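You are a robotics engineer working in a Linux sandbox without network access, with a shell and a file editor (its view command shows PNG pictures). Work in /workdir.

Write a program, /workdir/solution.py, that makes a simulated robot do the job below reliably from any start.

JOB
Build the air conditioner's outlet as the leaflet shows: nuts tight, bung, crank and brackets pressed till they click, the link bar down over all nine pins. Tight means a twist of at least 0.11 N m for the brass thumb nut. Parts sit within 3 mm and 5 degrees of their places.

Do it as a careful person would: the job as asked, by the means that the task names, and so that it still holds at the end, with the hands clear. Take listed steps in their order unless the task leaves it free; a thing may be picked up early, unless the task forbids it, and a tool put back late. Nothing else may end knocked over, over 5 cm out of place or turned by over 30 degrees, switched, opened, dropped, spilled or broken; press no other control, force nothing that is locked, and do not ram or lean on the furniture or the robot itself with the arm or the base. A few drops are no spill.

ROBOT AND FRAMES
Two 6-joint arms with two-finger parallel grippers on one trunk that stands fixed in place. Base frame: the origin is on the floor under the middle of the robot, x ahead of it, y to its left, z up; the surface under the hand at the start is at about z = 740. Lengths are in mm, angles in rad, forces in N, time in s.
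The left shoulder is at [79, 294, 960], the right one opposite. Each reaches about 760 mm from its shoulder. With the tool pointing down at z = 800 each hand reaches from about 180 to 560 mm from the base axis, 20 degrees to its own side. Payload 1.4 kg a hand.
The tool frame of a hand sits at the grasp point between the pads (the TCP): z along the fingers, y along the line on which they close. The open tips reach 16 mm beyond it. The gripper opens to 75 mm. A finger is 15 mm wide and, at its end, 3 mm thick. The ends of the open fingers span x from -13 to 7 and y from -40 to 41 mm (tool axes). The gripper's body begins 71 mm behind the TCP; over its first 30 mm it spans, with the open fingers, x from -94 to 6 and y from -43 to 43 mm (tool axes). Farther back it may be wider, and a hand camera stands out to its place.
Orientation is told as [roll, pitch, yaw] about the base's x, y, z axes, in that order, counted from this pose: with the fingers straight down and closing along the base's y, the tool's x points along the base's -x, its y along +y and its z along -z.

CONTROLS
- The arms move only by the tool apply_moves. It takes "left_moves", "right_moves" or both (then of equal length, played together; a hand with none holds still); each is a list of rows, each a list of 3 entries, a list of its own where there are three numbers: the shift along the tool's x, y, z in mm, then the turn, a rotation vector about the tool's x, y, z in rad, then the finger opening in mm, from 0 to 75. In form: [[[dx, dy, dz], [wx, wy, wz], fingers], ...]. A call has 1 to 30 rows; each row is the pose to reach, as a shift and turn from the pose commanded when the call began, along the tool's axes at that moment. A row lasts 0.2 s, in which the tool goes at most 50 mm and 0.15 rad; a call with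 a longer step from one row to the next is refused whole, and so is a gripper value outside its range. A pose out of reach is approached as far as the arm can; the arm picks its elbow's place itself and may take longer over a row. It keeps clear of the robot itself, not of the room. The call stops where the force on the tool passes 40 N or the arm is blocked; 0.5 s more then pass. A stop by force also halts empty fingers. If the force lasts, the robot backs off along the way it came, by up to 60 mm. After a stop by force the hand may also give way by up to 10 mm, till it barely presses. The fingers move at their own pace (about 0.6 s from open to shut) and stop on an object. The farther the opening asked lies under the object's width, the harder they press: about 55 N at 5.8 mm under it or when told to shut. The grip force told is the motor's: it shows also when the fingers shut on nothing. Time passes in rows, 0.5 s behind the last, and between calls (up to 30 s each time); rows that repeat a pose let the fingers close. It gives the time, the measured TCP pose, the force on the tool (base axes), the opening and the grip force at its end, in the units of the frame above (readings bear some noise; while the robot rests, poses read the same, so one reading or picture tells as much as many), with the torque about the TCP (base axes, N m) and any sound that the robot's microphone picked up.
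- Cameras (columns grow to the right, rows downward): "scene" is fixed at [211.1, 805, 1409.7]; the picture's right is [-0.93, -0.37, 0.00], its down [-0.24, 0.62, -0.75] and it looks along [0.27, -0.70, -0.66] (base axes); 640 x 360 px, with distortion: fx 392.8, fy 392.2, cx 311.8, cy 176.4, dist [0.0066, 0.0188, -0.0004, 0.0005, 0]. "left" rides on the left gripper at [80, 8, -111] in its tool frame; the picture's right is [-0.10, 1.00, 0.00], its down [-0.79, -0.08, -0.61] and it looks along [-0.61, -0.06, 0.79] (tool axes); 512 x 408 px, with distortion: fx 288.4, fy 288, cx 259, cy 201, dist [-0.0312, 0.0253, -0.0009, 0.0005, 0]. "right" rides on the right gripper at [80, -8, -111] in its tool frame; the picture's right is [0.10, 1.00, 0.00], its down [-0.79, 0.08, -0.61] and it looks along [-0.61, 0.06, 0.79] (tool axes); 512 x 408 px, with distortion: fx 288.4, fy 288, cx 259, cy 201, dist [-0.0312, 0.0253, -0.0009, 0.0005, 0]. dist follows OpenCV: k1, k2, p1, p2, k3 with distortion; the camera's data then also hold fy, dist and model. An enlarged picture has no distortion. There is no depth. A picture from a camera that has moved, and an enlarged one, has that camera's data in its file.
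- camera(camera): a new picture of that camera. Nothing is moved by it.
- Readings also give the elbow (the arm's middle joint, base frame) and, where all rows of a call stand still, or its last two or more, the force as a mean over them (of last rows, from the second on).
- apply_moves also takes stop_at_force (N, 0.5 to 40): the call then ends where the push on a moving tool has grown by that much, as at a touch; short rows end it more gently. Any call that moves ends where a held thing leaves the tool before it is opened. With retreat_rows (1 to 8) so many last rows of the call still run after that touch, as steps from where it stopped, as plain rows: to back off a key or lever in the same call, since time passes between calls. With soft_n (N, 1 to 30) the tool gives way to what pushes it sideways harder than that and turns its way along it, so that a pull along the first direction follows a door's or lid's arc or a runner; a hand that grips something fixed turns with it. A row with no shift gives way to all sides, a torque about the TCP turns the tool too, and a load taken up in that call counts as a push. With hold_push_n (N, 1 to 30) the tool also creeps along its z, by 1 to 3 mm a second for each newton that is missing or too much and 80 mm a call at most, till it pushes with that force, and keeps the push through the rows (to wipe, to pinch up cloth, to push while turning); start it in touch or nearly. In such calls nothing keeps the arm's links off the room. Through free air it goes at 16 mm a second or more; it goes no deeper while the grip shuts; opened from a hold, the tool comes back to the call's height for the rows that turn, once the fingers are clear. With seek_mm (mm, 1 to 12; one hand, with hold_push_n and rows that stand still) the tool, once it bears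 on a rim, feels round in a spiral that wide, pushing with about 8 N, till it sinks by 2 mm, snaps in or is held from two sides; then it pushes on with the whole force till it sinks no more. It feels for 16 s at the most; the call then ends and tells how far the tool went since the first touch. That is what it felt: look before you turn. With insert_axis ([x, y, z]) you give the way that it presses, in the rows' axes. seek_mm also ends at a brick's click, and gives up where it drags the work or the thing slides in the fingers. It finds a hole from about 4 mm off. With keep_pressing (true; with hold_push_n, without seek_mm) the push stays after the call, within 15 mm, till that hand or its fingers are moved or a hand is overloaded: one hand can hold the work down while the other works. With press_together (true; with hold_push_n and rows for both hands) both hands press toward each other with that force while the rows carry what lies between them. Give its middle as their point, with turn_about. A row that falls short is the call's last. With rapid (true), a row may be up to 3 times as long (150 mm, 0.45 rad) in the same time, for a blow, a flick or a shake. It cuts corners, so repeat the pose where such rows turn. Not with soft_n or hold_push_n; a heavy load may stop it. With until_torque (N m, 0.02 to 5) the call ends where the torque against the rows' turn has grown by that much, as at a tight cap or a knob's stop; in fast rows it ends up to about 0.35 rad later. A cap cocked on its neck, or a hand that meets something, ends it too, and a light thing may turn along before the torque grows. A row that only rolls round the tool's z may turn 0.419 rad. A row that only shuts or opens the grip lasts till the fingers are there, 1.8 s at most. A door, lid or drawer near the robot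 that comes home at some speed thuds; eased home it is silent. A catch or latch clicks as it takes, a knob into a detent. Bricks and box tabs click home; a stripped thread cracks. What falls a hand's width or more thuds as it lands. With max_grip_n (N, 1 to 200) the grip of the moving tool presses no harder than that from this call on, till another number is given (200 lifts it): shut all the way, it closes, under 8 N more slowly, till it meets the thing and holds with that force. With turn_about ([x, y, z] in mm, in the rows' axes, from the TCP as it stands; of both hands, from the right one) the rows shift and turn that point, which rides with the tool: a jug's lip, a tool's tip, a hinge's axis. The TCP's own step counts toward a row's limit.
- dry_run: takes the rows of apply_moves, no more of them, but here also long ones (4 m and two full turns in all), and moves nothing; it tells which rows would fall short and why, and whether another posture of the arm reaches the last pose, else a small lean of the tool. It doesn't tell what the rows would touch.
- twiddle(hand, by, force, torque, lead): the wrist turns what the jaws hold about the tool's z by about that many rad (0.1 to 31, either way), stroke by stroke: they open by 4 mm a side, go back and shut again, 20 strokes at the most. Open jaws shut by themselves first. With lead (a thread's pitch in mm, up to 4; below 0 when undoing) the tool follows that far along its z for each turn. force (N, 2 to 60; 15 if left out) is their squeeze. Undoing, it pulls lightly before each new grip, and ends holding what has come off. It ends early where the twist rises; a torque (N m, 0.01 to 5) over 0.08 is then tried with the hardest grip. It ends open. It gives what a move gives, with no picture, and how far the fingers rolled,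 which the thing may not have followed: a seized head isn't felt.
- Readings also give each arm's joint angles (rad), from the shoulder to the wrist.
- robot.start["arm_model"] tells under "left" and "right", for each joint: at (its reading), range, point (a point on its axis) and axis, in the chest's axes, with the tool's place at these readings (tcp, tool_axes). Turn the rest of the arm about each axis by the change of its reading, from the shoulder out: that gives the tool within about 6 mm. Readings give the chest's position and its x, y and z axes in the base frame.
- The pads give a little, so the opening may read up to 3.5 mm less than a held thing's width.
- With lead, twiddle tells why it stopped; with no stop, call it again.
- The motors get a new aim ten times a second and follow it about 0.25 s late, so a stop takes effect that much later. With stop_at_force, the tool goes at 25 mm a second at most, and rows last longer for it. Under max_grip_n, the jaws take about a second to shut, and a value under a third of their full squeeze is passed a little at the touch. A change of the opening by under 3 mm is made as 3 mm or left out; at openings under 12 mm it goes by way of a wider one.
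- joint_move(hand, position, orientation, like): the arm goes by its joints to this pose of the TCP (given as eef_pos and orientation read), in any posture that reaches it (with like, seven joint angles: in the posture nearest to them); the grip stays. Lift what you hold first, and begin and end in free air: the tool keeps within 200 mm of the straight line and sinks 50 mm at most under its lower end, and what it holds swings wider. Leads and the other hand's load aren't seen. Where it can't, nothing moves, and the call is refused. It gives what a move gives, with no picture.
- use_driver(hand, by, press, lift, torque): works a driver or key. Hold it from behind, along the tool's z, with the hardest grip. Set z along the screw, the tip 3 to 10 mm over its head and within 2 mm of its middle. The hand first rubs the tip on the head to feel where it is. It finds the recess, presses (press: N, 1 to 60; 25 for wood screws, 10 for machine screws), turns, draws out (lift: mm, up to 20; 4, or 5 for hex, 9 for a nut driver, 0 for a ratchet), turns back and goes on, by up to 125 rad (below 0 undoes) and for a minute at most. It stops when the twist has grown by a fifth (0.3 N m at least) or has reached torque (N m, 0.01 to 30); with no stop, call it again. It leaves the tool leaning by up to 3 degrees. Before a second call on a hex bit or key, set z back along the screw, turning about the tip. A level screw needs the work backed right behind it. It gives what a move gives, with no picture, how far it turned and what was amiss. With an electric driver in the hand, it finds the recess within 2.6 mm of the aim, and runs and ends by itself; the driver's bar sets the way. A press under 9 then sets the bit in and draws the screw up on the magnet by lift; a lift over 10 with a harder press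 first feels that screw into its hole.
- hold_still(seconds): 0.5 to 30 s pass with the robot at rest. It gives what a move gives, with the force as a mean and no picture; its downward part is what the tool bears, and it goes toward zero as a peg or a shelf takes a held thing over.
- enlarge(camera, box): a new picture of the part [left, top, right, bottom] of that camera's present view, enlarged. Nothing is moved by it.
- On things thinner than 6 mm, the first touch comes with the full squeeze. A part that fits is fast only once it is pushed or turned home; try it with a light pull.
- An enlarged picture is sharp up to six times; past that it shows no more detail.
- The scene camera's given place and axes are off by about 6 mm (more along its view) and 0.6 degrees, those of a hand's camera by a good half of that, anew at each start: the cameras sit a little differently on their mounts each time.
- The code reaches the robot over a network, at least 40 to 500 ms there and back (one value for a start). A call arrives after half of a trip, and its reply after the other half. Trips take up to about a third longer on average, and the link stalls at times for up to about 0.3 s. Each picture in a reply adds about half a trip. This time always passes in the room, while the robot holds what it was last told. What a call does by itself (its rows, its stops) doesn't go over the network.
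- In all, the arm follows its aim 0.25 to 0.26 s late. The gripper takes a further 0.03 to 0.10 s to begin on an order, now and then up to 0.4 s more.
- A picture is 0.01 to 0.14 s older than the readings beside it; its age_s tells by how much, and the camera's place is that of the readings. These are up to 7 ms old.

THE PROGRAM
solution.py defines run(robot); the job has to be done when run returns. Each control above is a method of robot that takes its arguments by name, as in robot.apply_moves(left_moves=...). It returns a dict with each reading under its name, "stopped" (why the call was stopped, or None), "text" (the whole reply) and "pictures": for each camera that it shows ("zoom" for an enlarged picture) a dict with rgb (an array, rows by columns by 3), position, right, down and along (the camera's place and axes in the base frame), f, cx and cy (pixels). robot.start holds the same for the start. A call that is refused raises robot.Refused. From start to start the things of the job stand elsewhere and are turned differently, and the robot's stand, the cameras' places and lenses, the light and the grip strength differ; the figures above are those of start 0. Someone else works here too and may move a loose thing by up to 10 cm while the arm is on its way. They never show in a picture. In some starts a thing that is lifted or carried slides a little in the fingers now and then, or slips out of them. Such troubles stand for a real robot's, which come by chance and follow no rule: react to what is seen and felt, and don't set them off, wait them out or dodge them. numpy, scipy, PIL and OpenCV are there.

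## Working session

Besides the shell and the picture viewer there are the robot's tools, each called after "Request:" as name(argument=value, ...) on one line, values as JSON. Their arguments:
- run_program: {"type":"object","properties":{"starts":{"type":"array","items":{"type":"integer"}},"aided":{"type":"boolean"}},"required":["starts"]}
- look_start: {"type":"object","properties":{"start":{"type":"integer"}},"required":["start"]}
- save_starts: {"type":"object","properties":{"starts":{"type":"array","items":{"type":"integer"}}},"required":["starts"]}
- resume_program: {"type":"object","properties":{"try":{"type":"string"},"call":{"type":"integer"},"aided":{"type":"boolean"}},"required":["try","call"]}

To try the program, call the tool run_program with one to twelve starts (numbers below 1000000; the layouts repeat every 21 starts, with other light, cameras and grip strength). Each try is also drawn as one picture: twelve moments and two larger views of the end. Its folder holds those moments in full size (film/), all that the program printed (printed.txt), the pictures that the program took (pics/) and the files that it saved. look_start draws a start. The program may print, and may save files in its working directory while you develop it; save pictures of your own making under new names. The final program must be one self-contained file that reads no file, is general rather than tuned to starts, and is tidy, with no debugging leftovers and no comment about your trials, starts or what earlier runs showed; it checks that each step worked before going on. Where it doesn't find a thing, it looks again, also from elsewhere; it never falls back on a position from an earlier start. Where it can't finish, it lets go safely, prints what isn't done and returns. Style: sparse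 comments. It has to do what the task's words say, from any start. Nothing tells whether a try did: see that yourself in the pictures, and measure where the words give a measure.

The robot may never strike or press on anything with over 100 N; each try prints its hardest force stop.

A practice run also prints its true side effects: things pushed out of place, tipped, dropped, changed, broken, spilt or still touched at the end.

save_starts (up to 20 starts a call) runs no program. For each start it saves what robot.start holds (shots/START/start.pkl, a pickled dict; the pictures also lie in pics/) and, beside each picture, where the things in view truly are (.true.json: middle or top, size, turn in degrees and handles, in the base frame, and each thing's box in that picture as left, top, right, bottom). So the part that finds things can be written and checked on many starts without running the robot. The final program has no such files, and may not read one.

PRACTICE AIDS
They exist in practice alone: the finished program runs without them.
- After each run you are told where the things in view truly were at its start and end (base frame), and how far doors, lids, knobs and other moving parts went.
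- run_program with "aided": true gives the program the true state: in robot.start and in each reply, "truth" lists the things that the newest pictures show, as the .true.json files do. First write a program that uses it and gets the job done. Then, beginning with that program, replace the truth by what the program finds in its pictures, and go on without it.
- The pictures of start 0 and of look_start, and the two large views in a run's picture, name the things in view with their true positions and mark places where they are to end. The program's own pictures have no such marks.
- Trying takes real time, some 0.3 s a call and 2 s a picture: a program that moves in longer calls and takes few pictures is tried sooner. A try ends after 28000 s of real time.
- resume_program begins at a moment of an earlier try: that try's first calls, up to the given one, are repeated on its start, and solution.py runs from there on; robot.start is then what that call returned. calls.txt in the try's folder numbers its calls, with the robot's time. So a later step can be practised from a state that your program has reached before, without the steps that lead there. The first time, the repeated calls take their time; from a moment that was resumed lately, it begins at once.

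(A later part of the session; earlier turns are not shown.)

```bash
cd /workdir && cat src/plan.py
```

```text
# ---------------------------------------------------------------- room for the gripper

def skin(rings, step):
    """Points on the sides of a solid."""
    pts = []
    for a, b in zip(rings, rings[1:]):
        for t in np.linspace(0, 1, int(np.linalg.norm(b - a, axis=1).max() / step) + 2):
            ring = a + (b - a) * t
            for p, q in zip(ring, np.roll(ring, -1, 0)):
                pts += list(np.linspace(p, q, int(np.linalg.norm(q - p) / step) + 1, endpoint=False))
    return np.array(pts)


def gripper_cloud():
    """Points on the shut gripper, the side that each opens to, and the grade of berth that it needs."""
    groups = [(skin(s, (4, 7, 12)[i % 3]), 1 - 2 * (i // 3), i % 3) for i, s in enumerate(finger_solids(0))]
    bulk = [block(-96, 8, -46, 46, -92, -52), block(-96, 8, -1, 1, -53, -52), block(-75, -13, -30, 30, -195, -92),
            [level(oblong(62, 86, -26, 26), -103), level(oblong(66, 98, -26, 26), -122), level(oblong(40, 80, -26, 26), -150)],
            block(0, 60, -8, 8, -128, -116)]
    groups += [(skin(s, 15), 0, 2) for s in bulk]
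    return (np.vstack([g[0] for g in groups]).astype(np.float32),
            *(np.concatenate([np.full(len(g[0]), g[k]) for g in groups]) for k in (1, 2)))


CLOUD, CLOUD_SIDE, CLOUD_GRADE = gripper_cloud()
BERTHS = ((1, 0.8), (3, 2.5), (7, 11), (14, 22), (26, 28))


class Relief:
    """The height of what stands at each place, grown by each berth (sideways, upwards)."""

    def __init__(self, things, low=(-100, -760), high=(1020, 820), floor=TABLE, extra=None):
        self.low = vec(*low)
        self.height = np.full(tuple(np.subtract(high, low)), floor, np.float32)
        for shape, T, grow in things:
            for rings, (normals, offsets) in zip(shape.solids, shape.hulls):
                normals = normals @ T[:3, :3].T
                self.add(apply(T, np.vstack(rings)), normals, offsets + normals @ T[:3, 3], grow)
        if extra is not None:
            self.height = np.maximum(self.height, extra(self))
        grown, maps, last = self.height, [], 0
        for aside, above in BERTHS:
            grown, last = cv2.dilate(grown, disc(aside - last)), aside
            maps.append(grown + above)
        self.maps = np.array(maps)

    def add(self, corners, normals, offsets, grow):
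        at = np.clip(np.floor(corners[:, :2].min(0) - self.low - grow - 1), 0, None).astype(int)
        to = np.clip(np.ceil(corners[:, :2].max(0) - self.low + grow + 2), 0, None).astype(int)
        part = self.height[at[0]:to[0], at[1]:to[1]]
        if part.size:
            mask = np.zeros(part.shape, np.uint8)
            cv2.fillConvexPoly(mask, cv2.convexHull(np.int32((corners[:, :2] - self.low - at)[:, ::-1] * 16)), 1, shift=4)
            top, roofs = np.full(part.shape, -1e4, np.float32), normals[:, 2] > 0.3
            planes = (offsets[roofs] - (np.argwhere(mask) + self.low + at) @ normals[roofs, :2].T) / normals[roofs, 2]
            top[mask > 0] = planes.min(1, initial=corners[:, 2].max())
            np.maximum(part, cv2.dilate(top, disc(grow)), part)

    def cells(self, pts):
        i = np.clip((pts[..., :2] - (self.low - 0.5).astype(np.float32)).astype(np.int32), 0, np.array(self.height.shape) - 1)
        return i[..., 0], i[..., 1]

    def over(self, pts, grade):
        """How far the lowest of the points lies over its berth."""
        return (pts[..., 2] - self.maps[(grade,) + self.cells(pts)]).min(-1)

    def room(self, Ts, openings, more=0):
        """The same for the gripper at each of the tool poses."""
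        out = np.zeros(len(Ts))
        grade = np.minimum(CLOUD_GRADE + more, len(BERTHS) - 1)
        for i in range(0, len(Ts), 500):
            T = Ts[i:i + 500].astype(np.float32)
            half = (np.broadcast_to(openings, len(Ts))[i:i + 500, None, None] * CLOUD_SIDE[:, None] / 2).astype(np.float32)
            out[i:i + 500] = self.over(CLOUD @ T[:, :3, :3].transpose(0, 2, 1) + T[:, None, :3, 3] + half * T[:, None, :3, 1], grade)
        return out


# ---------------------------------------------------------------- grips

ALL_ROUND = range(0, 180, 15)
STANDING, LYING = np.eye(4), rot_y(math.pi / 2)
PADS = (((0, 0, 8.5), 0.0), ((1, 0, 12.5), 0.3), ((3, 0, 14), 0.8))
# Where a part can be held: the point between the pads, about how wide it is there,
# the headings of the closing line in the given axes, and a cost.
HOLDS = {
    BUNG: [((0, 0, 13), 17, STANDING, [90], 0)],
    NUT: [((0, 0, 9.8), 19.8, STANDING, [90], 0)],
    MOTOR: [((0, 0, z), 28.2, STANDING, range(60, 121, 10), c) for z, c in ((11, 0), (15.5, 0.6))] +
           [((0, 0, 27.5), 5, STANDING, ALL_ROUND, 2)],
    CRANK: [((0, 0, z), 13, STANDING, ALL_ROUND, 0) for z in (20, 29)] + [((0, 0, 17.5), 35, LYING, [0], 2)] +
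           [((x, 7.55, 32), 28.1, STANDING, [90], 0.5 + abs(x) / 3) for x in (-1, 0, 1)],
    BRACKET: [((x, 0, z), 30, STANDING, [90], abs(x) / 5) for x in (-2, 0, 2) for z in (19, 28)] +
             [((0, y, z), 11.8, STANDING, [0], c) for y, z, c in ((0, 18, 0), (10, 28, 0.5), (-10, 28, 0.5))] +
             [((x, y * s, z), w, LYING, [90 + a * s for a in angles], 2) for x in (-1.5, 1.5) for s in (1, -1)
              for y, z, w, angles in ((0, 22.6, 38.5, (30, 40)), (2.6, 18.2, 41.5, (53, 63)), (7, 17.5, 35, (90,)))],
    VANE: [((0, y, z), 2.3, STANDING, [0], abs(y) / 30) for y, z in ((2, 46), (-3, 42), (-8, 40), (-13, 38))] +
          [((0, 17, 61), 4.4, STANDING, ALL_ROUND, 1.2), ((0, -1.7, 34), 46.2, STANDING, [90], 2.5)],
    BAR: [((x, 0, z), w, STANDING, [a], c + abs(x) / 45) for x in (-111.5, -31.5, 48.5)
          for z, w, a, c in ((6, 13.9, 90, 0), (9, 23.4, 0, 0.6), (10, 23.4, 0, 1))],
    LOUVRE: [((x, 0, 1), 42, STANDING, [90], abs(x) / 40) for x in range(-100, 101, 5)]}
SPARES = (14.0, 9.0, 6.0)


class Grips:
    """Every way to hold a kind of part, as tool poses in the part's axes."""

    def __init__(self, kind):
        self.kind, self._free = kind, {}
        rows = []
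        for centre, nominal, axes, headings, cost in HOLDS[kind]:
            pts = kind.shape.points[np.linalg.norm(kind.shape.points - centre, axis=1) < 130]
            for yaw in [a - 90 + flip for a in headings for flip in (0, 180)[:2 if kind.turn == 360 else 1]]:
                for pitch in range(-180, 180, 10) if kind in SMALL else range(-50, 51, 5):
                    for pad, extra in PADS:
                        G = pose(centre) @ axes @ aimed((0, 0, 0), yaw, pitch) @ pose(-vec(*pad))
                        low, high = self.shut(apply(inv(G), pts))
                        if abs(high - low - nominal) < 1.2:
                            G = G @ shift(y=(low + high) / 2)
                            rows.append((G, high - low, apply(G, pad), cost + extra))
        self.G, self.width, self.centre, self.cost = map(np.array, zip(*rows))

    @staticmethod
    def shut(pts):
        """Where the two pads meet these points, if they do so well inside their rims and nothing else is met."""
        x, y, z = pts.T
        depth = (-54, -33, -11.4, 16)
        rim = np.minimum(np.minimum(16 - z, 7 - x), (x - np.interp(z, depth, (-96, -49, -26, -5.5))) * 0.8)
        pad = (rim > 1.2) & (z > -11)
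        if not pad.any():
            return 0, 0
        low, high = y[pad].min(), y[pad].max()
        out = np.maximum(low - y, y - high)
        met = (rim > -0.6) & (z > -95) & (out > np.interp(z, (-50, -49, -33, -11.4), (-99, 3, 2, 0.5)))
        return (0, 0) if (met & (out < np.interp(z, depth, (30, 21, 12, 7)))).any() else (low, high)

    def free(self, T):
        """The grips in which the open fingers can come down over the part, lying as at T."""
        key = tuple(np.round(T[2, :3], 2))
        if key not in self._free:
            R = pose(R=T[:3, :3])
            Ts = R @ self.G
            ok = (Ts[:, 2, 2] < -0.3) & (np.abs(Ts[:, 2, 1]) < 0.3)
            if ok.any():
                own = Relief([(self.kind.shape, R, 0)], (-240, -240), (240, 240), -1000)
                ok[ok] = own.room(Ts[ok], self.width[ok] + SPARES[-1]) > 0
            self._free[key] = np.flatnonzero(ok)
        return self._free[key]


def upright(kind, T):
    """A round part's pose, spun so that its x leans up as far as it can."""
    return T @ rot_z(math.atan2(T[2, 1], T[2, 0])) if kind.turn == 0 and abs(T[2, 2]) < 0.95 else T


def likenesses(kind):
    return [rot_z(a * DEG) for a in range(0, 360, kind.turn or 15)]


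Site = collections.namedtuple('Site', 'T anchor entry cost')
Leg = collections.namedtuple('Leg', 'hand G width centre site onto cost')


class Planner:
    """Finds grips, places to change the grip at, and ways through the air."""

    def __init__(self, scene):
        self.scene, self.belief, self.grips = scene, scene.belief, {}

    def relief(self, but=None):
        things = [(Shape(BEAM, step=500), np.eye(4), 0)]
        for t in self.scene.standing(but):
            known = t.seat is not None or t in self.belief.things
            things.append((t.kind.shape, t.T, 8 if t.kind is LEAFLET else 0 if known else 4))
        return Relief(things, extra=self.strange)

    def spread(self, relief, grid):
        """A map on the scene's coarse grid, brought to the relief's."""
        M = np.array([[CELL, 0, GRID_Y[0] - relief.low[1]], [0, CELL, GRID_X[0] - relief.low[0]]])
        return cv2.warpAffine(grid.astype(np.uint8), M, relief.height.shape[::-1]) > 0

    def strange(self, relief):
        """Things that are no part of the job are given a hand's width."""
        return TABLE + np.float32(45) * self.spread(relief, self.scene.strange)

    def postures(self, hand, Ts):
        x = self.belief.x[self.belief.part(hand)]
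        return joints(hand, inv(about(root(hand), x[Belief.ROOT])) @ Ts) - x[:6]

    def reach(self, hand, Ts, rise=45):
        return np.minimum(slack(self.postures(hand, Ts)), slack(self.postures(hand, raised(Ts, rise))))

    def price(self, relief, hand, Ts, widths, weight=1.0):
        """What it costs to hold something with each of these tool poses; inf where it can't be done."""
        ease = self.reach(hand, Ts)
        cost = weight * (np.arccos(np.clip(-Ts[:, 2, 2], -1, 1)) / 0.75) ** 2 + 8 * np.maximum(0.16 - ease, 0)
        cost[ease < 0.045] = np.inf
        for spare, more, fine in ((SPARES[-1], 0, np.inf), (0, 0, np.inf), (SPARES[0], 0, 0.5), (SPARES[1], 1, 0.7)):
            k = np.flatnonzero(cost < np.inf)
            cost[k[relief.room(Ts[k], widths[k] + spare, more) < 0]] += fine
        return cost

    def prices(self, relief, kind, T, only=None, weight=1.0):
        """For each hand and grip, the price with the part at T and which likeness of it has that."""
        grips, like = self.grips[kind], likenesses(kind)
        cost = np.full((len(SIDE), len(grips.G), len(like)), np.inf)
        for h, hand in enumerate(SIDE):
            if shoulder_distance(hand, T[:3, 3]) < 800:
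                pairs = [(g, s) for s, S in enumerate(like) for g in grips.free(T @ S) if only is None or only[h, g]]
                if pairs:
                    g, s = np.array(pairs).T
                    cost[h, g, s] = self.price(relief, hand, T @ np.array(like)[s] @ grips.G[g], grips.width[g], weight)
        return cost.min(2), cost.argmin(2)

    def clearings(self, relief, radius):
        """Flat, free spots before each arm and between them."""
        height = relief.height
        edge = cv2.dilate(height, disc(1)) > cv2.erode(height, disc(1)) + 0.3
        fit_for = self.spread(relief, self.scene.bare) & (height == TABLE)
        for thing in self.scene.things:
            if thing.kind in BOARDS:
                fit_for |= np.abs(height - thing.T[2, 3] - BOARDS[thing.kind]) < 0.4
                for x, y, r, _ in HOLLOWS.get(thing.kind, ()):
                    i, j = relief.cells(apply(thing.T, (x, y, 0)))
                    edge[i - r:i + r, j - r:j + r] = True
        free = cv2.distanceTransform((fit_for & ~edge).astype(np.uint8), cv2.DIST_L2, 3)
        away = cv2.distanceTransform((height < TABLE + 24).astype(np.uint8), cv2.DIST_L2, 3)
        cells = np.argwhere((free > radius)[::4, ::4]) * 4
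        worth = np.minimum(free, radius + 15)[tuple(cells.T)] + 0.5 * np.minimum(away, 110)[tuple(cells.T)]
        spots = []
        for wish in [(x, y * s) for x, y in ((330, 300), (450, 300), (330, 70), (450, 70)) for s in (1, -1)] * bool(len(cells)):
            i, j = cells[(worth - 0.4 * np.linalg.norm(cells + relief.low - wish, axis=1)).argmax()]
            spot = vec(*(relief.low + (i, j)), height[i, j])
            spots += [spot] * all(np.linalg.norm(spot - s) > 40 for s in spots)
        return spots

    def sites(self, relief, thing, spare_seats):
        """Where the part could be set down to be taken anew."""
        kind, sites = thing.kind, []
        yaws = [rot_z(a * DEG) for a in range(0, 360, 30)]
        if kind is VANE:
            holes = [(b, shift(x, y, 5)) for b in self.scene.all(VANE_BLOCK) for x, y in VANE_NESTS]
            for anchor, at in holes + [(self.scene.base, seat) for seat in spare_seats]:
                sites += [Site(at @ yaw, anchor, 10, 0.5) for yaw in yaws]
        if kind is BRACKET:
            sites += [Site(shift(115, y, 4.7) @ rot_z(math.pi / 2), b, 10.3, 0.3) for b in self.scene.all(PARTS_BLOCK) for y in (-25, 25)]
        rests = [] if kind in (VANE, BAR, LOUVRE) else kind.rests[:{CRANK: 3, BRACKET: 2}.get(kind, 1)]
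        level = pose(R=upright(kind, thing.T)[:3, :3])
        if kind in SMALL and level[2, 2] < 0.7 and all(np.linalg.norm(level[2, :3] - r[2, :3]) > 0.15 for r in rests):
            rests = rests + [kind.set_down(level)]
        for spot in self.clearings(relief, 0.6 * kind.radius + 4) if rests else ():
            for rest in rests:
                stands = rest[2, 2] > 0.7
                sites += [Site(pose(spot) @ yaw @ rest, None, 0, 0.5 + (stands and kind is BRACKET))
                          for yaw in yaws[:(kind.turn // 30 or 1) if stands else None]]
        pts = kind.shape.points[::3]
        return [s for s in sites for p in [apply(self.world(s), pts)]
                if relief.over(p[p[:, 2] > p[:, 2].min() + s.entry + 3.5], 1) > 0]

    @staticmethod
    def world(site):
        return site.T if site.anchor is None else site.anchor.T @ site.T

    def leg(self, thing, goal, spare_seats=(), detours=True):
        """The first pick and place of the cheapest way to bring the part to the goal."""
        kind, relief = thing.kind, self.relief(thing)
        if kind not in self.grips:
            self.grips[kind] = Grips(kind)
        grips, like = self.grips[kind], likenesses(kind)
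        now = upright(kind, thing.T)
        first, first_like = self.prices(relief, kind, now)
        last, last_like = self.prices(relief, kind, self.world(goal), weight=2.0)
        carry = grips.cost + 2.5
        total, sites, there = [first + carry + last], [goal], [last_like]
        if total[0].min() > 9 and detours and first.min() < np.inf and last.min() < np.inf:
            between = self.sites(relief, thing, spare_seats)
            for only in (np.isfinite(first) | np.isfinite(last), None):
                if between and min(t.min() for t in total) > (9 if only is not None else 17):
                    cost, which = map(np.array, zip(*[self.prices(relief, kind, self.world(s), only) for s in between]))
                    fee = np.array([s.cost for s in between])[:, None, None]
                    onward = (cost + carry + last).min((1, 2), keepdims=True) + fee
                    for _ in range(2 * (only is None)):
                        onward = np.minimum(onward, (cost + carry + (cost + onward).min(0)).min((1, 2), keepdims=True) + fee)
                    total, sites, there = total + list(first + carry + cost + onward), sites + between, there + list(which)
        s, h, g = np.unravel_index(np.argmin(total), np.shape(total))
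        if total[s][h, g] == np.inf:
            return None
        S = inv(thing.T) @ now @ like[first_like[h, g]]
        return Leg(list(SIDE)[h], S @ grips.G[g], grips.width[g], apply(S, grips.centre[g]), sites[s],
                   like[there[s][h, g]] @ inv(S), total[s][h, g])
```

```bash
cd /workdir && cat src/see.py
```

```text
# ---------------------------------------------------------------- pictures and edge models

class View:
    """An undistorted picture; T is where its camera is thought to be."""

    def __init__(self, picture, T):
        img = np.ascontiguousarray(picture['rgb'])
        self.f = vec(picture['f'], picture.get('fy', picture['f']))
        self.c = vec(picture['cx'], picture['cy']) - 0.5
        if picture.get('dist') is not None:
            K = np.array([[self.f[0], 0, self.c[0]], [0, self.f[1], self.c[1]], [0, 0, 1]])
            mx, my = cv2.initUndistortRectifyMap(K, np.array(picture['dist'], float), None, K,
                                                 img.shape[1::-1], cv2.CV_32FC1)
            img = cv2.remap(img, mx, my, cv2.INTER_CUBIC, borderMode=cv2.BORDER_REPLICATE)
        self.raw = img
        self.img = cv2.GaussianBlur(img.astype(np.float32), (0, 0), 0.8)
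        self.h, self.w = img.shape[:2]
        self.T = T
        self.blocked = np.zeros((self.h, self.w), bool)
        self.colours = self.load = self._grain = None

    def grain(self):
        """The edges' directions as doubled angles, nearly regardless of their contrast."""
        if self._grain is None:
            gx, gy = (cv2.Sobel(self.img, cv2.CV_32F, *d, scale=1 / 8) for d in ((1, 0), (0, 1)))
            xx, yy, xy = (gx * gx).mean(2), (gy * gy).mean(2), (gx * gy).mean(2)
            self._grain = np.dstack([xx - yy, 2 * xy]) / (xx + yy + 9)[..., None]
        return self._grain * ~self.blocked[..., None]

    def window(self, middle, half, size):
        """The geometry of a square cut from the picture and scaled to size, and its pixels here."""
        cut, scale = copy.copy(self), size / (2 * half)
        cut.f, cut.c, cut.w, cut.h = self.f * scale, (self.c - middle + half) * scale, size, size
        return cut, np.stack(np.meshgrid(*[np.arange(size)] * 2), -1) / scale + middle - half

    def pixels(self, local):
        return local[..., :2] / np.maximum(local[..., 2:], 1.0) * self.f + self.c

    def project(self, pts):
        return self.pixels(apply(inv(self.T), pts))

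    def on_plane(self, uv, z):
        d = (np.asarray(uv, float) - self.c) / self.f
        d = np.concatenate([d, np.ones(d.shape[:-1] + (1,))], -1) @ self.T[:3, :3].T
        return self.T[:3, 3] + d * ((z - self.T[2, 3]) / np.minimum(d[..., 2:], -0.02))

    def free(self, uv, margin=2):
        ok = ((uv > margin) & (uv < vec(self.w, self.h) - 1 - margin)).all(-1)
        i = np.where(ok[..., None], uv + 0.5, 0).astype(int)
        return ok & ~self.blocked[i[..., 1], i[..., 0]]


def sample(img, uv):
    uv = uv.astype(np.float32)
    return cv2.remap(img, uv[..., 0], uv[..., 1], cv2.INTER_LINEAR, borderMode=cv2.BORDER_REPLICATE)


def circle(r, n=24, at=(0, 0)):
    a = np.arange(n) * 2 * math.pi / n
    return np.stack([np.cos(a), np.sin(a)], 1) * r + at


def oblong(x0, x1, y0, y1, r=0.0):
    if r == 0:
        return np.array([[x1, y1], [x0, y1], [x0, y0], [x1, y0]], float)
    mids = [(x1 - r, y1 - r), (x0 + r, y1 - r), (x0 + r, y0 + r), (x1 - r, y0 + r)]
    a = np.arange(5) * math.pi / 8
    return np.concatenate([np.stack([np.cos(a + k * math.pi / 2), np.sin(a + k * math.pi / 2)], 1) * r + m
                           for k, m in enumerate(mids)])


def level(outline, z):
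    return np.column_stack([outline, np.full(len(outline), float(z))])


def slab(outline, z0, z1):
    return [level(outline, z0), level(outline, z1)]


def block(x0, x1, y0, y1, z0, z1, r=0.0):
    return slab(oblong(x0, x1, y0, y1, r), z0, z1)


def turned(profile, at=(0, 0), n=24):
    return [level(circle(r, n, at), z) for r, z in profile]


def rod(r, z0, z1, at=(0, 0)):
    return turned([(r, z0), (r, z1)], at)


def moved(T, rings):
    return [apply(T, r) for r in rings]


class Shape:
    """Convex solids, each a stack of rings, and the rims of holes in them."""

    def __init__(self, solids, holes=(), step=2.0):
        self.solids = solids
        self.hulls = []
        edges = []
        for rings in solids:
            rings = np.array(rings)
            nxt = np.roll(rings, -1, 1)
            side = np.cross(nxt[1:] - rings[:-1], rings[1:] - nxt[:-1])
            side /= np.linalg.norm(side, axis=2, keepdims=True) + 1e-12
            top = unit(np.cross(rings[-1], nxt[-1]).sum(0))
            foot = -unit(np.cross(rings[0], nxt[0]).sum(0))
            n = rings.shape[1]
            faces = np.concatenate([np.tile(foot, (1, n, 1)), side, np.tile(top, (1, n, 1))])
            normals = np.vstack([side.reshape(-1, 3), top, foot])
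            self.hulls.append((normals, (rings.reshape(-1, 3) @ normals.T).max(0)))
            for a, b, n1, n2 in ((rings, nxt, faces[:-1], faces[1:]),
                                 (rings[:-1], rings[1:], side, np.roll(side, 1, 1))):
                e = np.concatenate([a, b, n1, n2], 2).reshape(-1, 12)
                edges.append(np.column_stack([e, np.zeros(len(e))]))
        for rim in holes:
            nxt = np.roll(rim, -1, 0)
            n = np.tile(unit(np.cross(rim, nxt).sum(0)), (len(rim), 1))
            edges.append(np.column_stack([rim, nxt, n, n, np.ones(len(rim))]))
        self.edges = E = np.vstack(edges)
        length = np.linalg.norm(E[:, 3:6] - E[:, :3], axis=1)
        count = np.where(length > 0.15, np.ceil(length / step), 0).astype(int)
        self.of = k = np.repeat(np.arange(len(E)), count)
        self.at = (np.arange(len(k)) - np.repeat(np.cumsum(count) - count, count) + 0.5) / count[k]
        self.tangent = (E[k, 3:6] - E[k, :3]) / length[k, None]
        self.points = E[k, :3] + self.at[:, None] * (E[k, 3:6] - E[k, :3])
        self.length = length[k] / count[k]
        self.n1, self.n2, self.rim = E[k, 6:9], E[k, 9:12], E[k, 12] > 0
        self.crease = (self.n1 * self.n2).sum(1) < 0.85
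        self.corners = np.vstack([np.vstack(r) for r in solids])

    def keep(self, which):
        for name in ('of', 'at', 'tangent', 'points', 'length', 'n1', 'n2', 'rim', 'crease'):
            setattr(self, name, getattr(self, name)[which])

    def hides(self, pts, eye, skin=0.12):
        hidden = np.zeros(len(pts), bool)
        for normals, offsets in self.hulls:
            a = pts @ normals.T - offsets + skin
            b = eye @ normals.T - offsets + skin
            t = a / np.where(np.abs(a - b) < 1e-9, 1e-9, a - b)
            enter = np.where(a > 0, np.where(b > 0, 2, t), 0).max(1)
            leave = np.where((b > 0) & (a <= 0), t, 1).min(1)
            hidden |= enter < leave
        return hidden

    def seen(self, eye, outline=False):
        """The edge points that show from eye."""
        ray = eye - self.points
        f1, f2 = (self.n1 * ray).sum(1) > 0, (self.n2 * ray).sum(1) > 0
        k = np.flatnonzero((f1 != f2) | (f1 & (self.rim | (self.crease & (not outline)))))
        out = (self.n1[k] + self.n2[k]) * 0.15
        return k[~self.hides(self.points[k] + out, eye)], f1 != f2


def disc(r):
    return cv2.getStructuringElement(cv2.MORPH_ELLIPSE, (2 * int(r) + 1,) * 2)


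def silhouette(solids, view, T, grow=0, floor=-1e9):
    m = np.zeros((view.h, view.w), np.uint8)
    C = inv(view.T)
    for rings in solids:
        local = apply(C, np.maximum(apply(T, np.vstack(rings)), (-1e9, -1e9, floor)))
        if local[:, 2].min() > 10:
            uv = np.clip(view.pixels(local), -8000, 8000)
            cv2.fillConvexPoly(m, cv2.convexHull(np.round(uv * 16).astype(np.int32)), 1, shift=4)
    return (cv2.dilate(m, disc(grow)) if grow else m) > 0


def edge_points(shape, view, T, outline=False, screens=()):
    """Visible edge points with their pixels and outward normals in the picture."""
    C = inv(view.T) @ T
    eye = inv(C)[:3, 3]
    k, contour = shape.seen(eye, outline)
    P = apply(C, shape.points[k])
    uv = view.pixels(P)
    keep = view.free(uv) & (P[:, 2] > 30)
    for other, To in screens:
        if keep.any():
            keep[keep] = ~other.hides(apply(inv(To) @ T, shape.points[k[keep]]),
                                      apply(inv(To), view.T[:3, 3]), -0.6)
    k, P, uv = k[keep], P[keep], uv[keep]
    t = view.pixels(P + 0.1 * shape.tangent[k] @ C[:3, :3].T) - uv
    size = np.linalg.norm(t, axis=1) + 1e-9
    n = np.stack([t[:, 1], -t[:, 0]], 1) / size[:, None]
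    out = np.where(shape.rim[k, None], np.cross(shape.tangent[k], shape.n1[k]), shape.n1[k] + shape.n2[k])
    n *= np.where(((view.pixels(P + 0.1 * out @ C[:3, :3].T) - uv) * n).sum(1) < 0, -1, 1)[:, None]
    return k, uv, n, size * 10 * shape.length[k], contour[k]


def edge_search(img, uv, n, reach, sign):
    """Offset along n to the likeliest edge, and its strength; sign > 0 asks for darker inside."""
    s = np.arange(-math.ceil(reach) - 2, math.ceil(reach) + 3.0)
    t = np.stack([-n[:, 1], n[:, 0]], 1)
    line = uv[:, None] + s[None, :, None] * n[:, None]
    prof = sum(sample(img, line + d * t[:, None]) for d in (-1.2, 0, 1.2)).reshape(len(uv), len(s), -1) / 3
    g = (prof[:, 2:] - prof[:, :-2]) / 2
    mag = np.sqrt((g * g).mean(2))
    mag = np.where(g.sum(2) * sign[:, None] < 0, 0, mag)
    mid = mag[:, 1:-1]
    peak = (mid >= mag[:, :-2]) & (mid > mag[:, 2:])
    worth = peak * mid / (mid + 6.0) * np.exp(-0.5 * (s[2:-2] / (0.7 * reach)) ** 2)
    j = worth.argmax(1)
    i = np.arange(len(uv))
    a, b, c = mag[i, j], mag[i, j + 1], mag[i, j + 2]
    return s[j + 2] + np.clip(0.5 * (a - c) / np.minimum(a - 2 * b + c, -1e-6), -0.5, 0.5), b * (worth[i, j] > 0)


class Fit:
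    """A pose with its covariance (in the pivot's axes) and the share of edges that agree."""

    def __init__(self, T, cov, score, amount):
        self.T, self.cov, self.score, self.amount = T, cov, score, amount


def fit(shape, views, T0, sigma, pivot=None, reaches=(12, 8, 5, 3, 2), outline=False, dark=0,
        screens=(), start=None):
    """Refines T0 on the pictures' edges; sigma is how far it may be off, in the pivot's axes."""
    P = np.eye(4) if pivot is None else pivot
    sigma = np.asarray(sigma, float)
    prior = np.diag(1 / (sigma * vec(1, 1, 1, DEG, DEG, DEG)) ** 2) if sigma.ndim == 1 else np.linalg.inv(sigma)
    T, H, score, amount = (T0 if start is None else start), prior, 0.0, 0.0
    pts = apply(inv(P), shape.points)
    for reach in reaches:
        found = []
        for view in views:
            k, uv, n, length, contour = edge_points(shape, view, T, outline, screens)
            if len(k):
                sign = np.where(shape.rim[k], 1 if dark <= 0 else -1, dark * contour)
                d, g = edge_search(view.img, uv, n, reach, sign)
                found.append((view, k, uv + d[:, None] * n, n, np.minimum(length / 6, 1), g, contour | shape.rim[k]))
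        if not found:
            return Fit(T, np.linalg.inv(prior), 0.0, 0.0)
        for spread in (0.6 * reach, 0.4 * reach, 0.25 * reach):
            H, b = prior.copy(), -prior @ log(inv(T0 @ P) @ T @ P)
            agree = amount = 0.0
            for view, k, target, n, share, g, sure in found:
                C = inv(view.T) @ T @ P
                X = apply(C, pts[k])
                r = ((target - view.pixels(X)) * n).sum(1)
                a = n * view.f / X[:, 2:]
                a = np.column_stack([a, -(a * X[:, :2]).sum(1) / X[:, 2]]) @ C[:3, :3]
                J = np.column_stack([a, np.cross(pts[k], a)])
                w = share * g * g / (g * g + 9) / (1 + (r / spread) ** 2) ** 2 / max(spread, 0.7) ** 2
                H += J.T @ (J * w[:, None])
                b += J.T @ (w * r)
                agree += (share * sure * (np.abs(r) < 1.5) * (g > 1.5)).sum()
                amount += (share * sure).sum()
            T = T @ P @ exp(np.linalg.solve(H, b)) @ inv(P)
            score = agree / max(amount, 1e-6)
    return Fit(T, np.linalg.inv(H), score, amount)


def slides(view, uv, n, weight, spread, blur):
    """The shifts in the picture at which these edges find most of their like."""
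    far = int(min(3.5 * math.sqrt(np.linalg.eigvalsh(spread)[1]), 200))
    grain = np.pad(cv2.GaussianBlur(view.grain(), (0, 0), blur), ((far, far), (far, far), (0, 0)))
    corner = np.round(uv).astype(int)
    angle = np.column_stack([n[:, 0] ** 2 - n[:, 1] ** 2, 2 * n[:, 0] * n[:, 1]])
    lo = corner.min(0)
    stencil = np.zeros(tuple(np.ptp(corner, axis=0)[::-1] + 1) + (2,), np.float32)
    np.add.at(stencil, tuple((corner - lo).T[::-1]), angle * (weight / weight.sum())[:, None])
    window = grain[lo[1]:lo[1] + len(stencil) + 2 * far, lo[0]:lo[0] + stencil.shape[1] + 2 * far]
    worth = cv2.matchTemplate(np.ascontiguousarray(window, np.float32), stencil, cv2.TM_CCORR)
    d = np.stack(np.meshgrid(*[np.arange(-far, far + 1.0)] * 2), -1)
    worth *= np.exp(-np.einsum('abi,ij,abj->ab', d, np.linalg.inv(spread), d) / 40).astype(np.float32)
    peaks = np.argwhere((worth == cv2.dilate(worth, disc(4))) & (worth >= 0.6 * worth.max()))
    return [d[p] for p in sorted(map(tuple, peaks), key=lambda p: -worth[p])[:4]]


def locate(shape, view, T, cov, pivot, tint=None, **how):
    """Like fit, but searches as far as cov allows; tint marks the pixels of the shape's colour."""
    def edges(T):
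        return edge_points(shape, view, T, how.get('outline', False), how.get('screens', ()))

    def worth(found):
        share = 1.0
        if tint is not None:
            k, uv, n, length, contour = edges(found.T)
            if contour.any():
                inner = (uv - 2.5 * n)[None, contour]
                share = 0.5 + 0.5 * np.average(sample(tint.astype(np.float32), inner)[0], weights=length[contour] + 1e-6)
        return found.score * found.amount ** 0.3 * share

    best, most = Fit(T, cov, 0.0, 0.0), 0.0
    draws = np.random.default_rng(0).standard_normal((4, 6)) @ np.linalg.cholesky(cov).T
    for draw in [np.zeros(6)] + [s * d for d in draws for s in (1, -1)]:
        guess = T @ pivot @ exp(draw) @ inv(pivot)
        k, uv, n, length, contour = edges(guess)
        if len(k) < 8:
            break
        C = inv(view.T) @ guess @ pivot
        pts = apply(inv(pivot), shape.points[k])
        A = np.stack([(view.pixels(apply(C @ exp(d), pts)) - uv) / d.sum() for d in np.diag(0.01 * MM_DEG)], 2)
        mean = A.mean(0)
        spread = mean @ cov @ mean.T + np.eye(2)
        rest = math.sqrt(np.einsum('pik,kl,pil->p', A - mean, cov, A - mean).mean())
        reach = min(max(2.0 * rest + 2.5, 4.0), 22.0)
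        reaches = [reach] + [r for r in (15, 10, 7, 4.5) if r < 0.8 * reach] + [3, 2]
        shifts = []
        if spread.trace() > 4:
            shifts = slides(view, uv, n, length * np.where(contour | shape.rim[k], 1, 0.4), spread, min(1 + 0.6 * rest, 6))
        for d in shifts + [np.zeros(2)] * all(np.hypot(*d) > 3 for d in shifts):
            start = guess @ pivot @ exp(cov @ mean.T @ np.linalg.solve(spread, d)) @ inv(pivot)
            found = fit(shape, [view], T, cov, pivot, reaches, start=start, **how)
            found.worth = worth(found)
            if found.worth > most:
                best, most = found, found.worth
        if best.score > 0.88 or rest < 3:
            break
    return best
```

```bash
cd /workdir && cat src/belief.py src/arm.py
```

```text
# ---------------------------------------------------------------- where the hands and things truly are

LINK_MASS = (1.0, 1.0, 0.4, 0.35, 0.9)
LINK_CENTRE = ((0, 0, 132), (-50, 0, 120), (0, 0, 60), (0, 0, 20), (15, 0, 70))
JOINT_AXIS = (2, 1, 1, 1, 0, 2)


def joint_lines(hand, q):
    F = frames(hand, q)
    return F, np.array([f[:3, 3] for f in F[:6]]), np.array([f[:3, k] for f, k in zip(F, JOINT_AXIS)])


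def weight_torque(hand, q):
    F, points, axes = joint_lines(hand, q)
    torque = np.zeros(6)
    for i, (mass, centre) in enumerate(zip(LINK_MASS, LINK_CENTRE)):
        arm = apply(F[i + 1], centre) - points[:i + 2]
        torque[:i + 2] += 9.81e-3 * mass * (arm[:, 0] * axes[:i + 2, 1] - arm[:, 1] * axes[:i + 2, 0])
    return torque


def about(point, x):
    """A small motion x, given in the room's axes about point."""
    return pose(point) @ exp(x) @ pose(-point)


def carried(R, origin, p):
    """How p moves with a small motion that is given in the axes R about origin."""
    return np.block([[R, np.cross(R.T, p - origin).T], [np.zeros((3, 3)), R]])


class Belief:
    """One Kalman filter over the joints' errors, the camera mounts and the poses of the things.

    A joint's error is an offset, a sag under weight, a once-a-turn ripple and a local rest that
    fades as the arm moves on; the arm's foot may be off as well."""

    SIZE = 42
    LOCAL, ROOT, MOUNT = slice(24, 30), slice(30, 36), slice(36, 42)
    LOCAL_SPREAD = vec(0.07, 0.07, 0.09, 0.15, 0.15, 0.15) * DEG
    MEAN = np.concatenate([vec(0, 0.4, -0.3, 1, 0, 0) * DEG, vec(0, 0.02, 0.1, 0.3, 0.75, 0.2) * DEG, np.zeros(18),
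                           vec(0, 0, 0.5, 0, -0.65, 0) * MM_DEG, np.zeros(6)])
    SPREAD = np.concatenate([vec(0.35, 0.2, 0.2, 2, 1.3, 2.3) * DEG, vec(0, 0.02, 0.03, 0.08, 0.2, 0.8) * DEG,
                             np.full(12, 0.12 * DEG), LOCAL_SPREAD, vec(12, 10, 2, 0.15, 0.15, 0.3) * MM_DEG,
                             vec(3.5, 2.5, 4, 0.3, 0.3, 0.3) * MM_DEG])

    def __init__(self, start):
        self.told = {hand: inv(read_pose(hand, start)) @ camera_pose(start['pictures'][hand]) for hand in SIDE}
        self.first = {hand: i * self.SIZE for i, hand in enumerate(SIDE)}
        self.x = np.tile(self.MEAN, 2)
        self.P = np.diag(np.tile(self.SPREAD, 2) ** 2)
        self.q = {hand: read_joints(hand, start) for hand in SIDE}
        self.things = []
        for hand, q in self.q.items():
            T = forward(hand, q)
            J = self.hand_motion(hand, q, T[:3, 3])[:3]
            J[:, self.part(hand, self.MOUNT)] = 0
            S, noise = J @ self.P @ J.T, np.eye(3) * 4.0 ** 2
            self.learn(J, S + noise, T[:3, 3] - (T @ self.error(hand, q))[:3, 3], 0)

    def part(self, hand, which=slice(0, SIZE)):
        return slice(self.first[hand] + which.start, self.first[hand] + which.stop)

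    def fade(self, hand, q):
        return math.exp(-np.linalg.norm(q - self.q[hand]) / 0.6)

    def terms(self, hand, q):
        return np.array([np.ones(6), weight_torque(hand, q), np.sin(q), np.cos(q), np.full(6, self.fade(hand, q))])

    def error(self, hand, q):
        """The true tool pose in the axes of the pose that is read."""
        x = self.x[self.part(hand)]
        dq = (self.terms(hand, q) * x[:30].reshape(5, 6)).sum(0)
        return inv(forward(hand, q)) @ about(root(hand), x[self.ROOT]) @ forward(hand, q + dq)

    def mount(self, hand):
        return exp(self.x[self.part(hand, self.MOUNT)]) @ self.told[hand]

    def camera(self, view):
        return view.read @ self.error(view.hand, view.q) @ self.mount(view.hand)

    def move_to(self, hand, q):
        keep = self.fade(hand, q) * 0.98
        k = self.part(hand, self.LOCAL)
        self.x[k] *= keep
        self.P[k] *= keep
        self.P[:, k] *= keep
        self.P[k, k] += np.diag(self.LOCAL_SPREAD ** 2) * (1 - keep ** 2)
        self.q[hand] = q

    def slot(self, thing):
        i = 2 * self.SIZE + 6 * self.things.index(thing)
        return slice(i, i + 6)

    def put(self, thing, T, spread, axes=None):
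        """Forgets what was known of the thing's pose."""
        if thing not in self.things:
            self.things.append(thing)
            self.P = np.pad(self.P, (0, 6))
        k = self.slot(thing)
        self.P[k] = 0
        self.P[:, k] = 0
        thing.T = T
        self.loosen(thing, spread, axes=axes)

    def loosen(self, thing, spread, origin=None, axes=None):
        k = self.slot(thing)
        p = thing.T[:3, 3]
        J = carried(np.eye(3) if axes is None else axes[:3, :3], p if origin is None else origin, p)
        self.P[k, k] += J @ np.diag((np.asarray(spread) * MM_DEG) ** 2) @ J.T

    def reframe(self, thing, hand, q, tool, taken):
        """A held thing's pose is kept in the tool's axes, any other in the room's."""
        self.move_to(hand, q)
        world = thing.T if taken else tool @ thing.T
        J = self.hand_motion(hand, q, world[:3, 3])
        J[:, self.part(hand, self.MOUNT)] = 0
        k, R = self.slot(thing), np.kron(np.eye(2), tool[:3, :3])
        F = np.eye(len(self.P))
        F[k] = R.T @ (F[k] - J) if taken else R @ F[k] + J
        self.P = F @ self.P @ F.T
        thing.T, thing.held = (inv(tool) @ world if taken else world), taken

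    def hand_motion(self, hand, q, p):
        """How a point p that rides with the camera moves as each unknown changes."""
        F, points, axes = joint_lines(hand, q)
        joint = np.vstack([np.cross(axes, p - points).T, axes.T])
        J = np.zeros((6, len(self.P)))
        J[:, self.part(hand)] = np.hstack([joint * t for t in self.terms(hand, q)] +
                                          [carried(np.eye(3), root(hand), p), carried(F[6][:3, :3], F[6][:3, 3], p)])
        return J

    def learn(self, J, S, motion, cov):
        K = self.P @ J.T @ np.linalg.inv(S)
        step = K @ motion
        self.P -= K @ (S - cov) @ K.T
        self.P = (self.P + self.P.T) / 2
        self.x += step[:len(self.x)]
        for thing in self.things:
            thing.T = about(thing.T[:3, 3], step[self.slot(thing)]) @ thing.T

    def match(self, view, thing, screens=()):
        """Fits the thing in the picture; the result goes to accept if it is good."""
        if thing.held:
            view.T = self.mount(view.hand)
            J = np.zeros((6, len(self.P)))
            J[:, self.part(view.hand, self.MOUNT)] = -carried(np.eye(3), np.zeros(3), thing.T[:3, 3])
        else:
            view.T = self.camera(view)
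            J = -self.hand_motion(view.hand, view.q, thing.T[:3, 3])
        J[:, self.slot(thing)] = np.eye(6)
        ray = thing.T[:3, 3] - view.T[:3, 3]
        S = J @ self.P @ J.T + np.diag((thing.kind.blur * MM_DEG) ** 2)
        S[:3, :3] += np.outer(ray, ray) * thing.kind.scale_blur ** 2
        pivot = pose(R=thing.T[:3, :3].T)
        tint = None if view.colours is None else view.colours == thing.kind.colour
        found = locate(thing.kind.shape, view, thing.T, S, pivot, tint, dark=thing.kind.dark, screens=screens)
        found.update = J, S, log(inv(thing.T @ pivot) @ found.T @ pivot), found.cov
        view.T = self.camera(view)
        return found

    def accept(self, view, found):
        self.learn(*found.update)
        view.T = self.camera(view)

    def match_fingers(self, hand, views):
        """Finds the camera's true mount from the fingers in its pictures."""
        J = np.zeros((6, len(self.P)))
        J[:, self.part(hand, self.MOUNT)] = -np.eye(6)
        for view in views:
            tips = Shape([s for s in finger_solids(view.opening) if s[0][0, 2] > -40], step=1.5)
            tips.keep((tips.points[:, 2] > -28) & (np.abs(tips.points[:, 2] + 11.4) > 0.05))
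            view.T = self.mount(hand)
            view.blocked[:] = False
            S = J @ self.P @ J.T + np.diag((0.08 * MM_DEG) ** 2)
            found = locate(tips, view, np.eye(4), S, np.eye(4), dark=1, outline=True)
            if found.score < 0.5:
                return False
            self.learn(J, S, log(found.T), found.cov)
        return True


# ---------------------------------------------------------------- one arm

class Arm:
    """Moves one hand to true poses and takes its pictures."""

    def __init__(self, robot, hand, belief):
        self.robot, self.hand, self.belief = robot, hand, belief
        self.note(robot.start)
        self.sent = self.read
        self.opening = 75.0
        self.held = None
        self.grasp = None

    def note(self, reply):
        self.reply = reply
        self.read = read_pose(self.hand, reply)
        self.q = read_joints(self.hand, reply)
        self.width = reply[self.hand + '_opening']
        self.force = np.array(reply.get(self.hand + '_mean force', reply[self.hand + '_force']), float)

    def pose(self):
        return self.read @ self.belief.error(self.hand, self.q)

    def aim(self, T):
        """The pose to command so that the hand truly comes to T."""
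        q = self.q
        for _ in range(4):
            R = T @ inv(self.belief.error(self.hand, q))
            q = joints(self.hand, R)
        return R

    def play(self, poses, opening=None, **how):
        if opening is not None:
            self.opening = float(min(max(opening, 0), 75))
        for i in range(0, len(poses), 30):
            steps = [log(inv(self.sent) @ T) for T in poses[i:i + 30]]
            for a, b in zip(steps, steps[1:]):
                turn = np.linalg.norm(b[3:])
                if turn > 2 and a[3:] @ b[3:] < 0:
                    b[3:] *= 1 - 2 * math.pi / turn
            rows = [[s[:3].tolist(), s[3:].tolist(), self.opening] for s in steps]
            self.note(self.robot.apply_moves(**{self.hand + '_moves': rows}, **how))
            self.sent = poses[i:i + 30][-1]
            if self.reply['stopped'] or 'hold_push_n' in how or 'soft_n' in how:
                self.sent = self.read
                return not self.reply['stopped']
        return True

    def stir(self, T, rows):
        """Rows that barely move: the motors close in on their aim only while it changes."""
        return [raised(T, 0.1 * (i % 2)) for i in range(rows, 0, -1)][1:] + [T] if rows else []

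    def line(self, T, step=25.0, stir=0, opening=None, **how):
        A, B = self.sent, self.aim(T)
        d = log(inv(A) @ B)
        n = int(max(np.linalg.norm(d[:3]) / step, np.linalg.norm(d[3:]) / min(0.13, step / 150))) + 1
        return self.play([A @ exp(d * (i + 1) / n) for i in range(n)] + self.stir(B, stir), opening, **how)

    def swing(self, qs, stir=0, opening=None):
        """Goes by the joints through the postures qs."""
        poses, qa = [], joints(self.hand, self.sent)
        for qb in qs:
            far, turn = np.max([gap(forward(self.hand, qa + (qb - qa) * t), forward(self.hand, qa + (qb - qa) * (t + 0.1)))
                                for t in np.arange(10) / 10], 0)
            n = int(max(far / 4.0, turn / 0.0135)) + 1
            poses += [forward(self.hand, qa + (qb - qa) * (i + 1) / n) for i in range(n)]
            qa = qb
        return self.play(poses + self.stir(poses[-1], stir), opening)

    def fingers(self, opening, rows=1, **how):
        return self.play([self.sent] * rows, opening, **how)

    def look(self, points=None, most=5.0):
        """A picture; with points, one enlarged as far as they all stay in it."""
        zoom = 1.0
        if points is not None:
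            local = apply(inv(self.pose() @ self.belief.mount(self.hand)), points)
            uv = np.clip(local[:, :2] / np.maximum(local[:, 2:], 20) * self.lens[0] + self.lens[1], 0, self.lens[2])
            zoom = min(most, (self.lens[2] / (np.ptp(uv, axis=0) + 1)).min())
        if zoom < 1.25:
            picture = self.robot.camera(camera=self.hand)['pictures'][self.hand]
        else:
            half = self.lens[2] / 2 / zoom
            middle = np.clip((uv.min(0) + uv.max(0)) / 2, half, self.lens[2] - half)
            box = np.concatenate([middle - half, middle + half]).tolist()
            picture = self.robot.enlarge(camera=self.hand, box=box)['pictures']['zoom']
        view = View(picture, self.belief.mount(self.hand))
        view.hand, view.q, view.opening = self.hand, self.q, self.width
        view.read = self.read = camera_pose(picture) @ inv(self.belief.told[self.hand])
        view.blocked = silhouette(gripper_solids(self.width), view, np.eye(4), 2 + zoom)
        self.belief.move_to(self.hand, self.q)
        view.T = self.belief.camera(view)
        return view

    @property
    def lens(self):
        picture = self.robot.start['pictures'][self.hand]
        return picture['f'], vec(picture['cx'], picture['cy']), vec(*picture['rgb'].shape[1::-1])
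```

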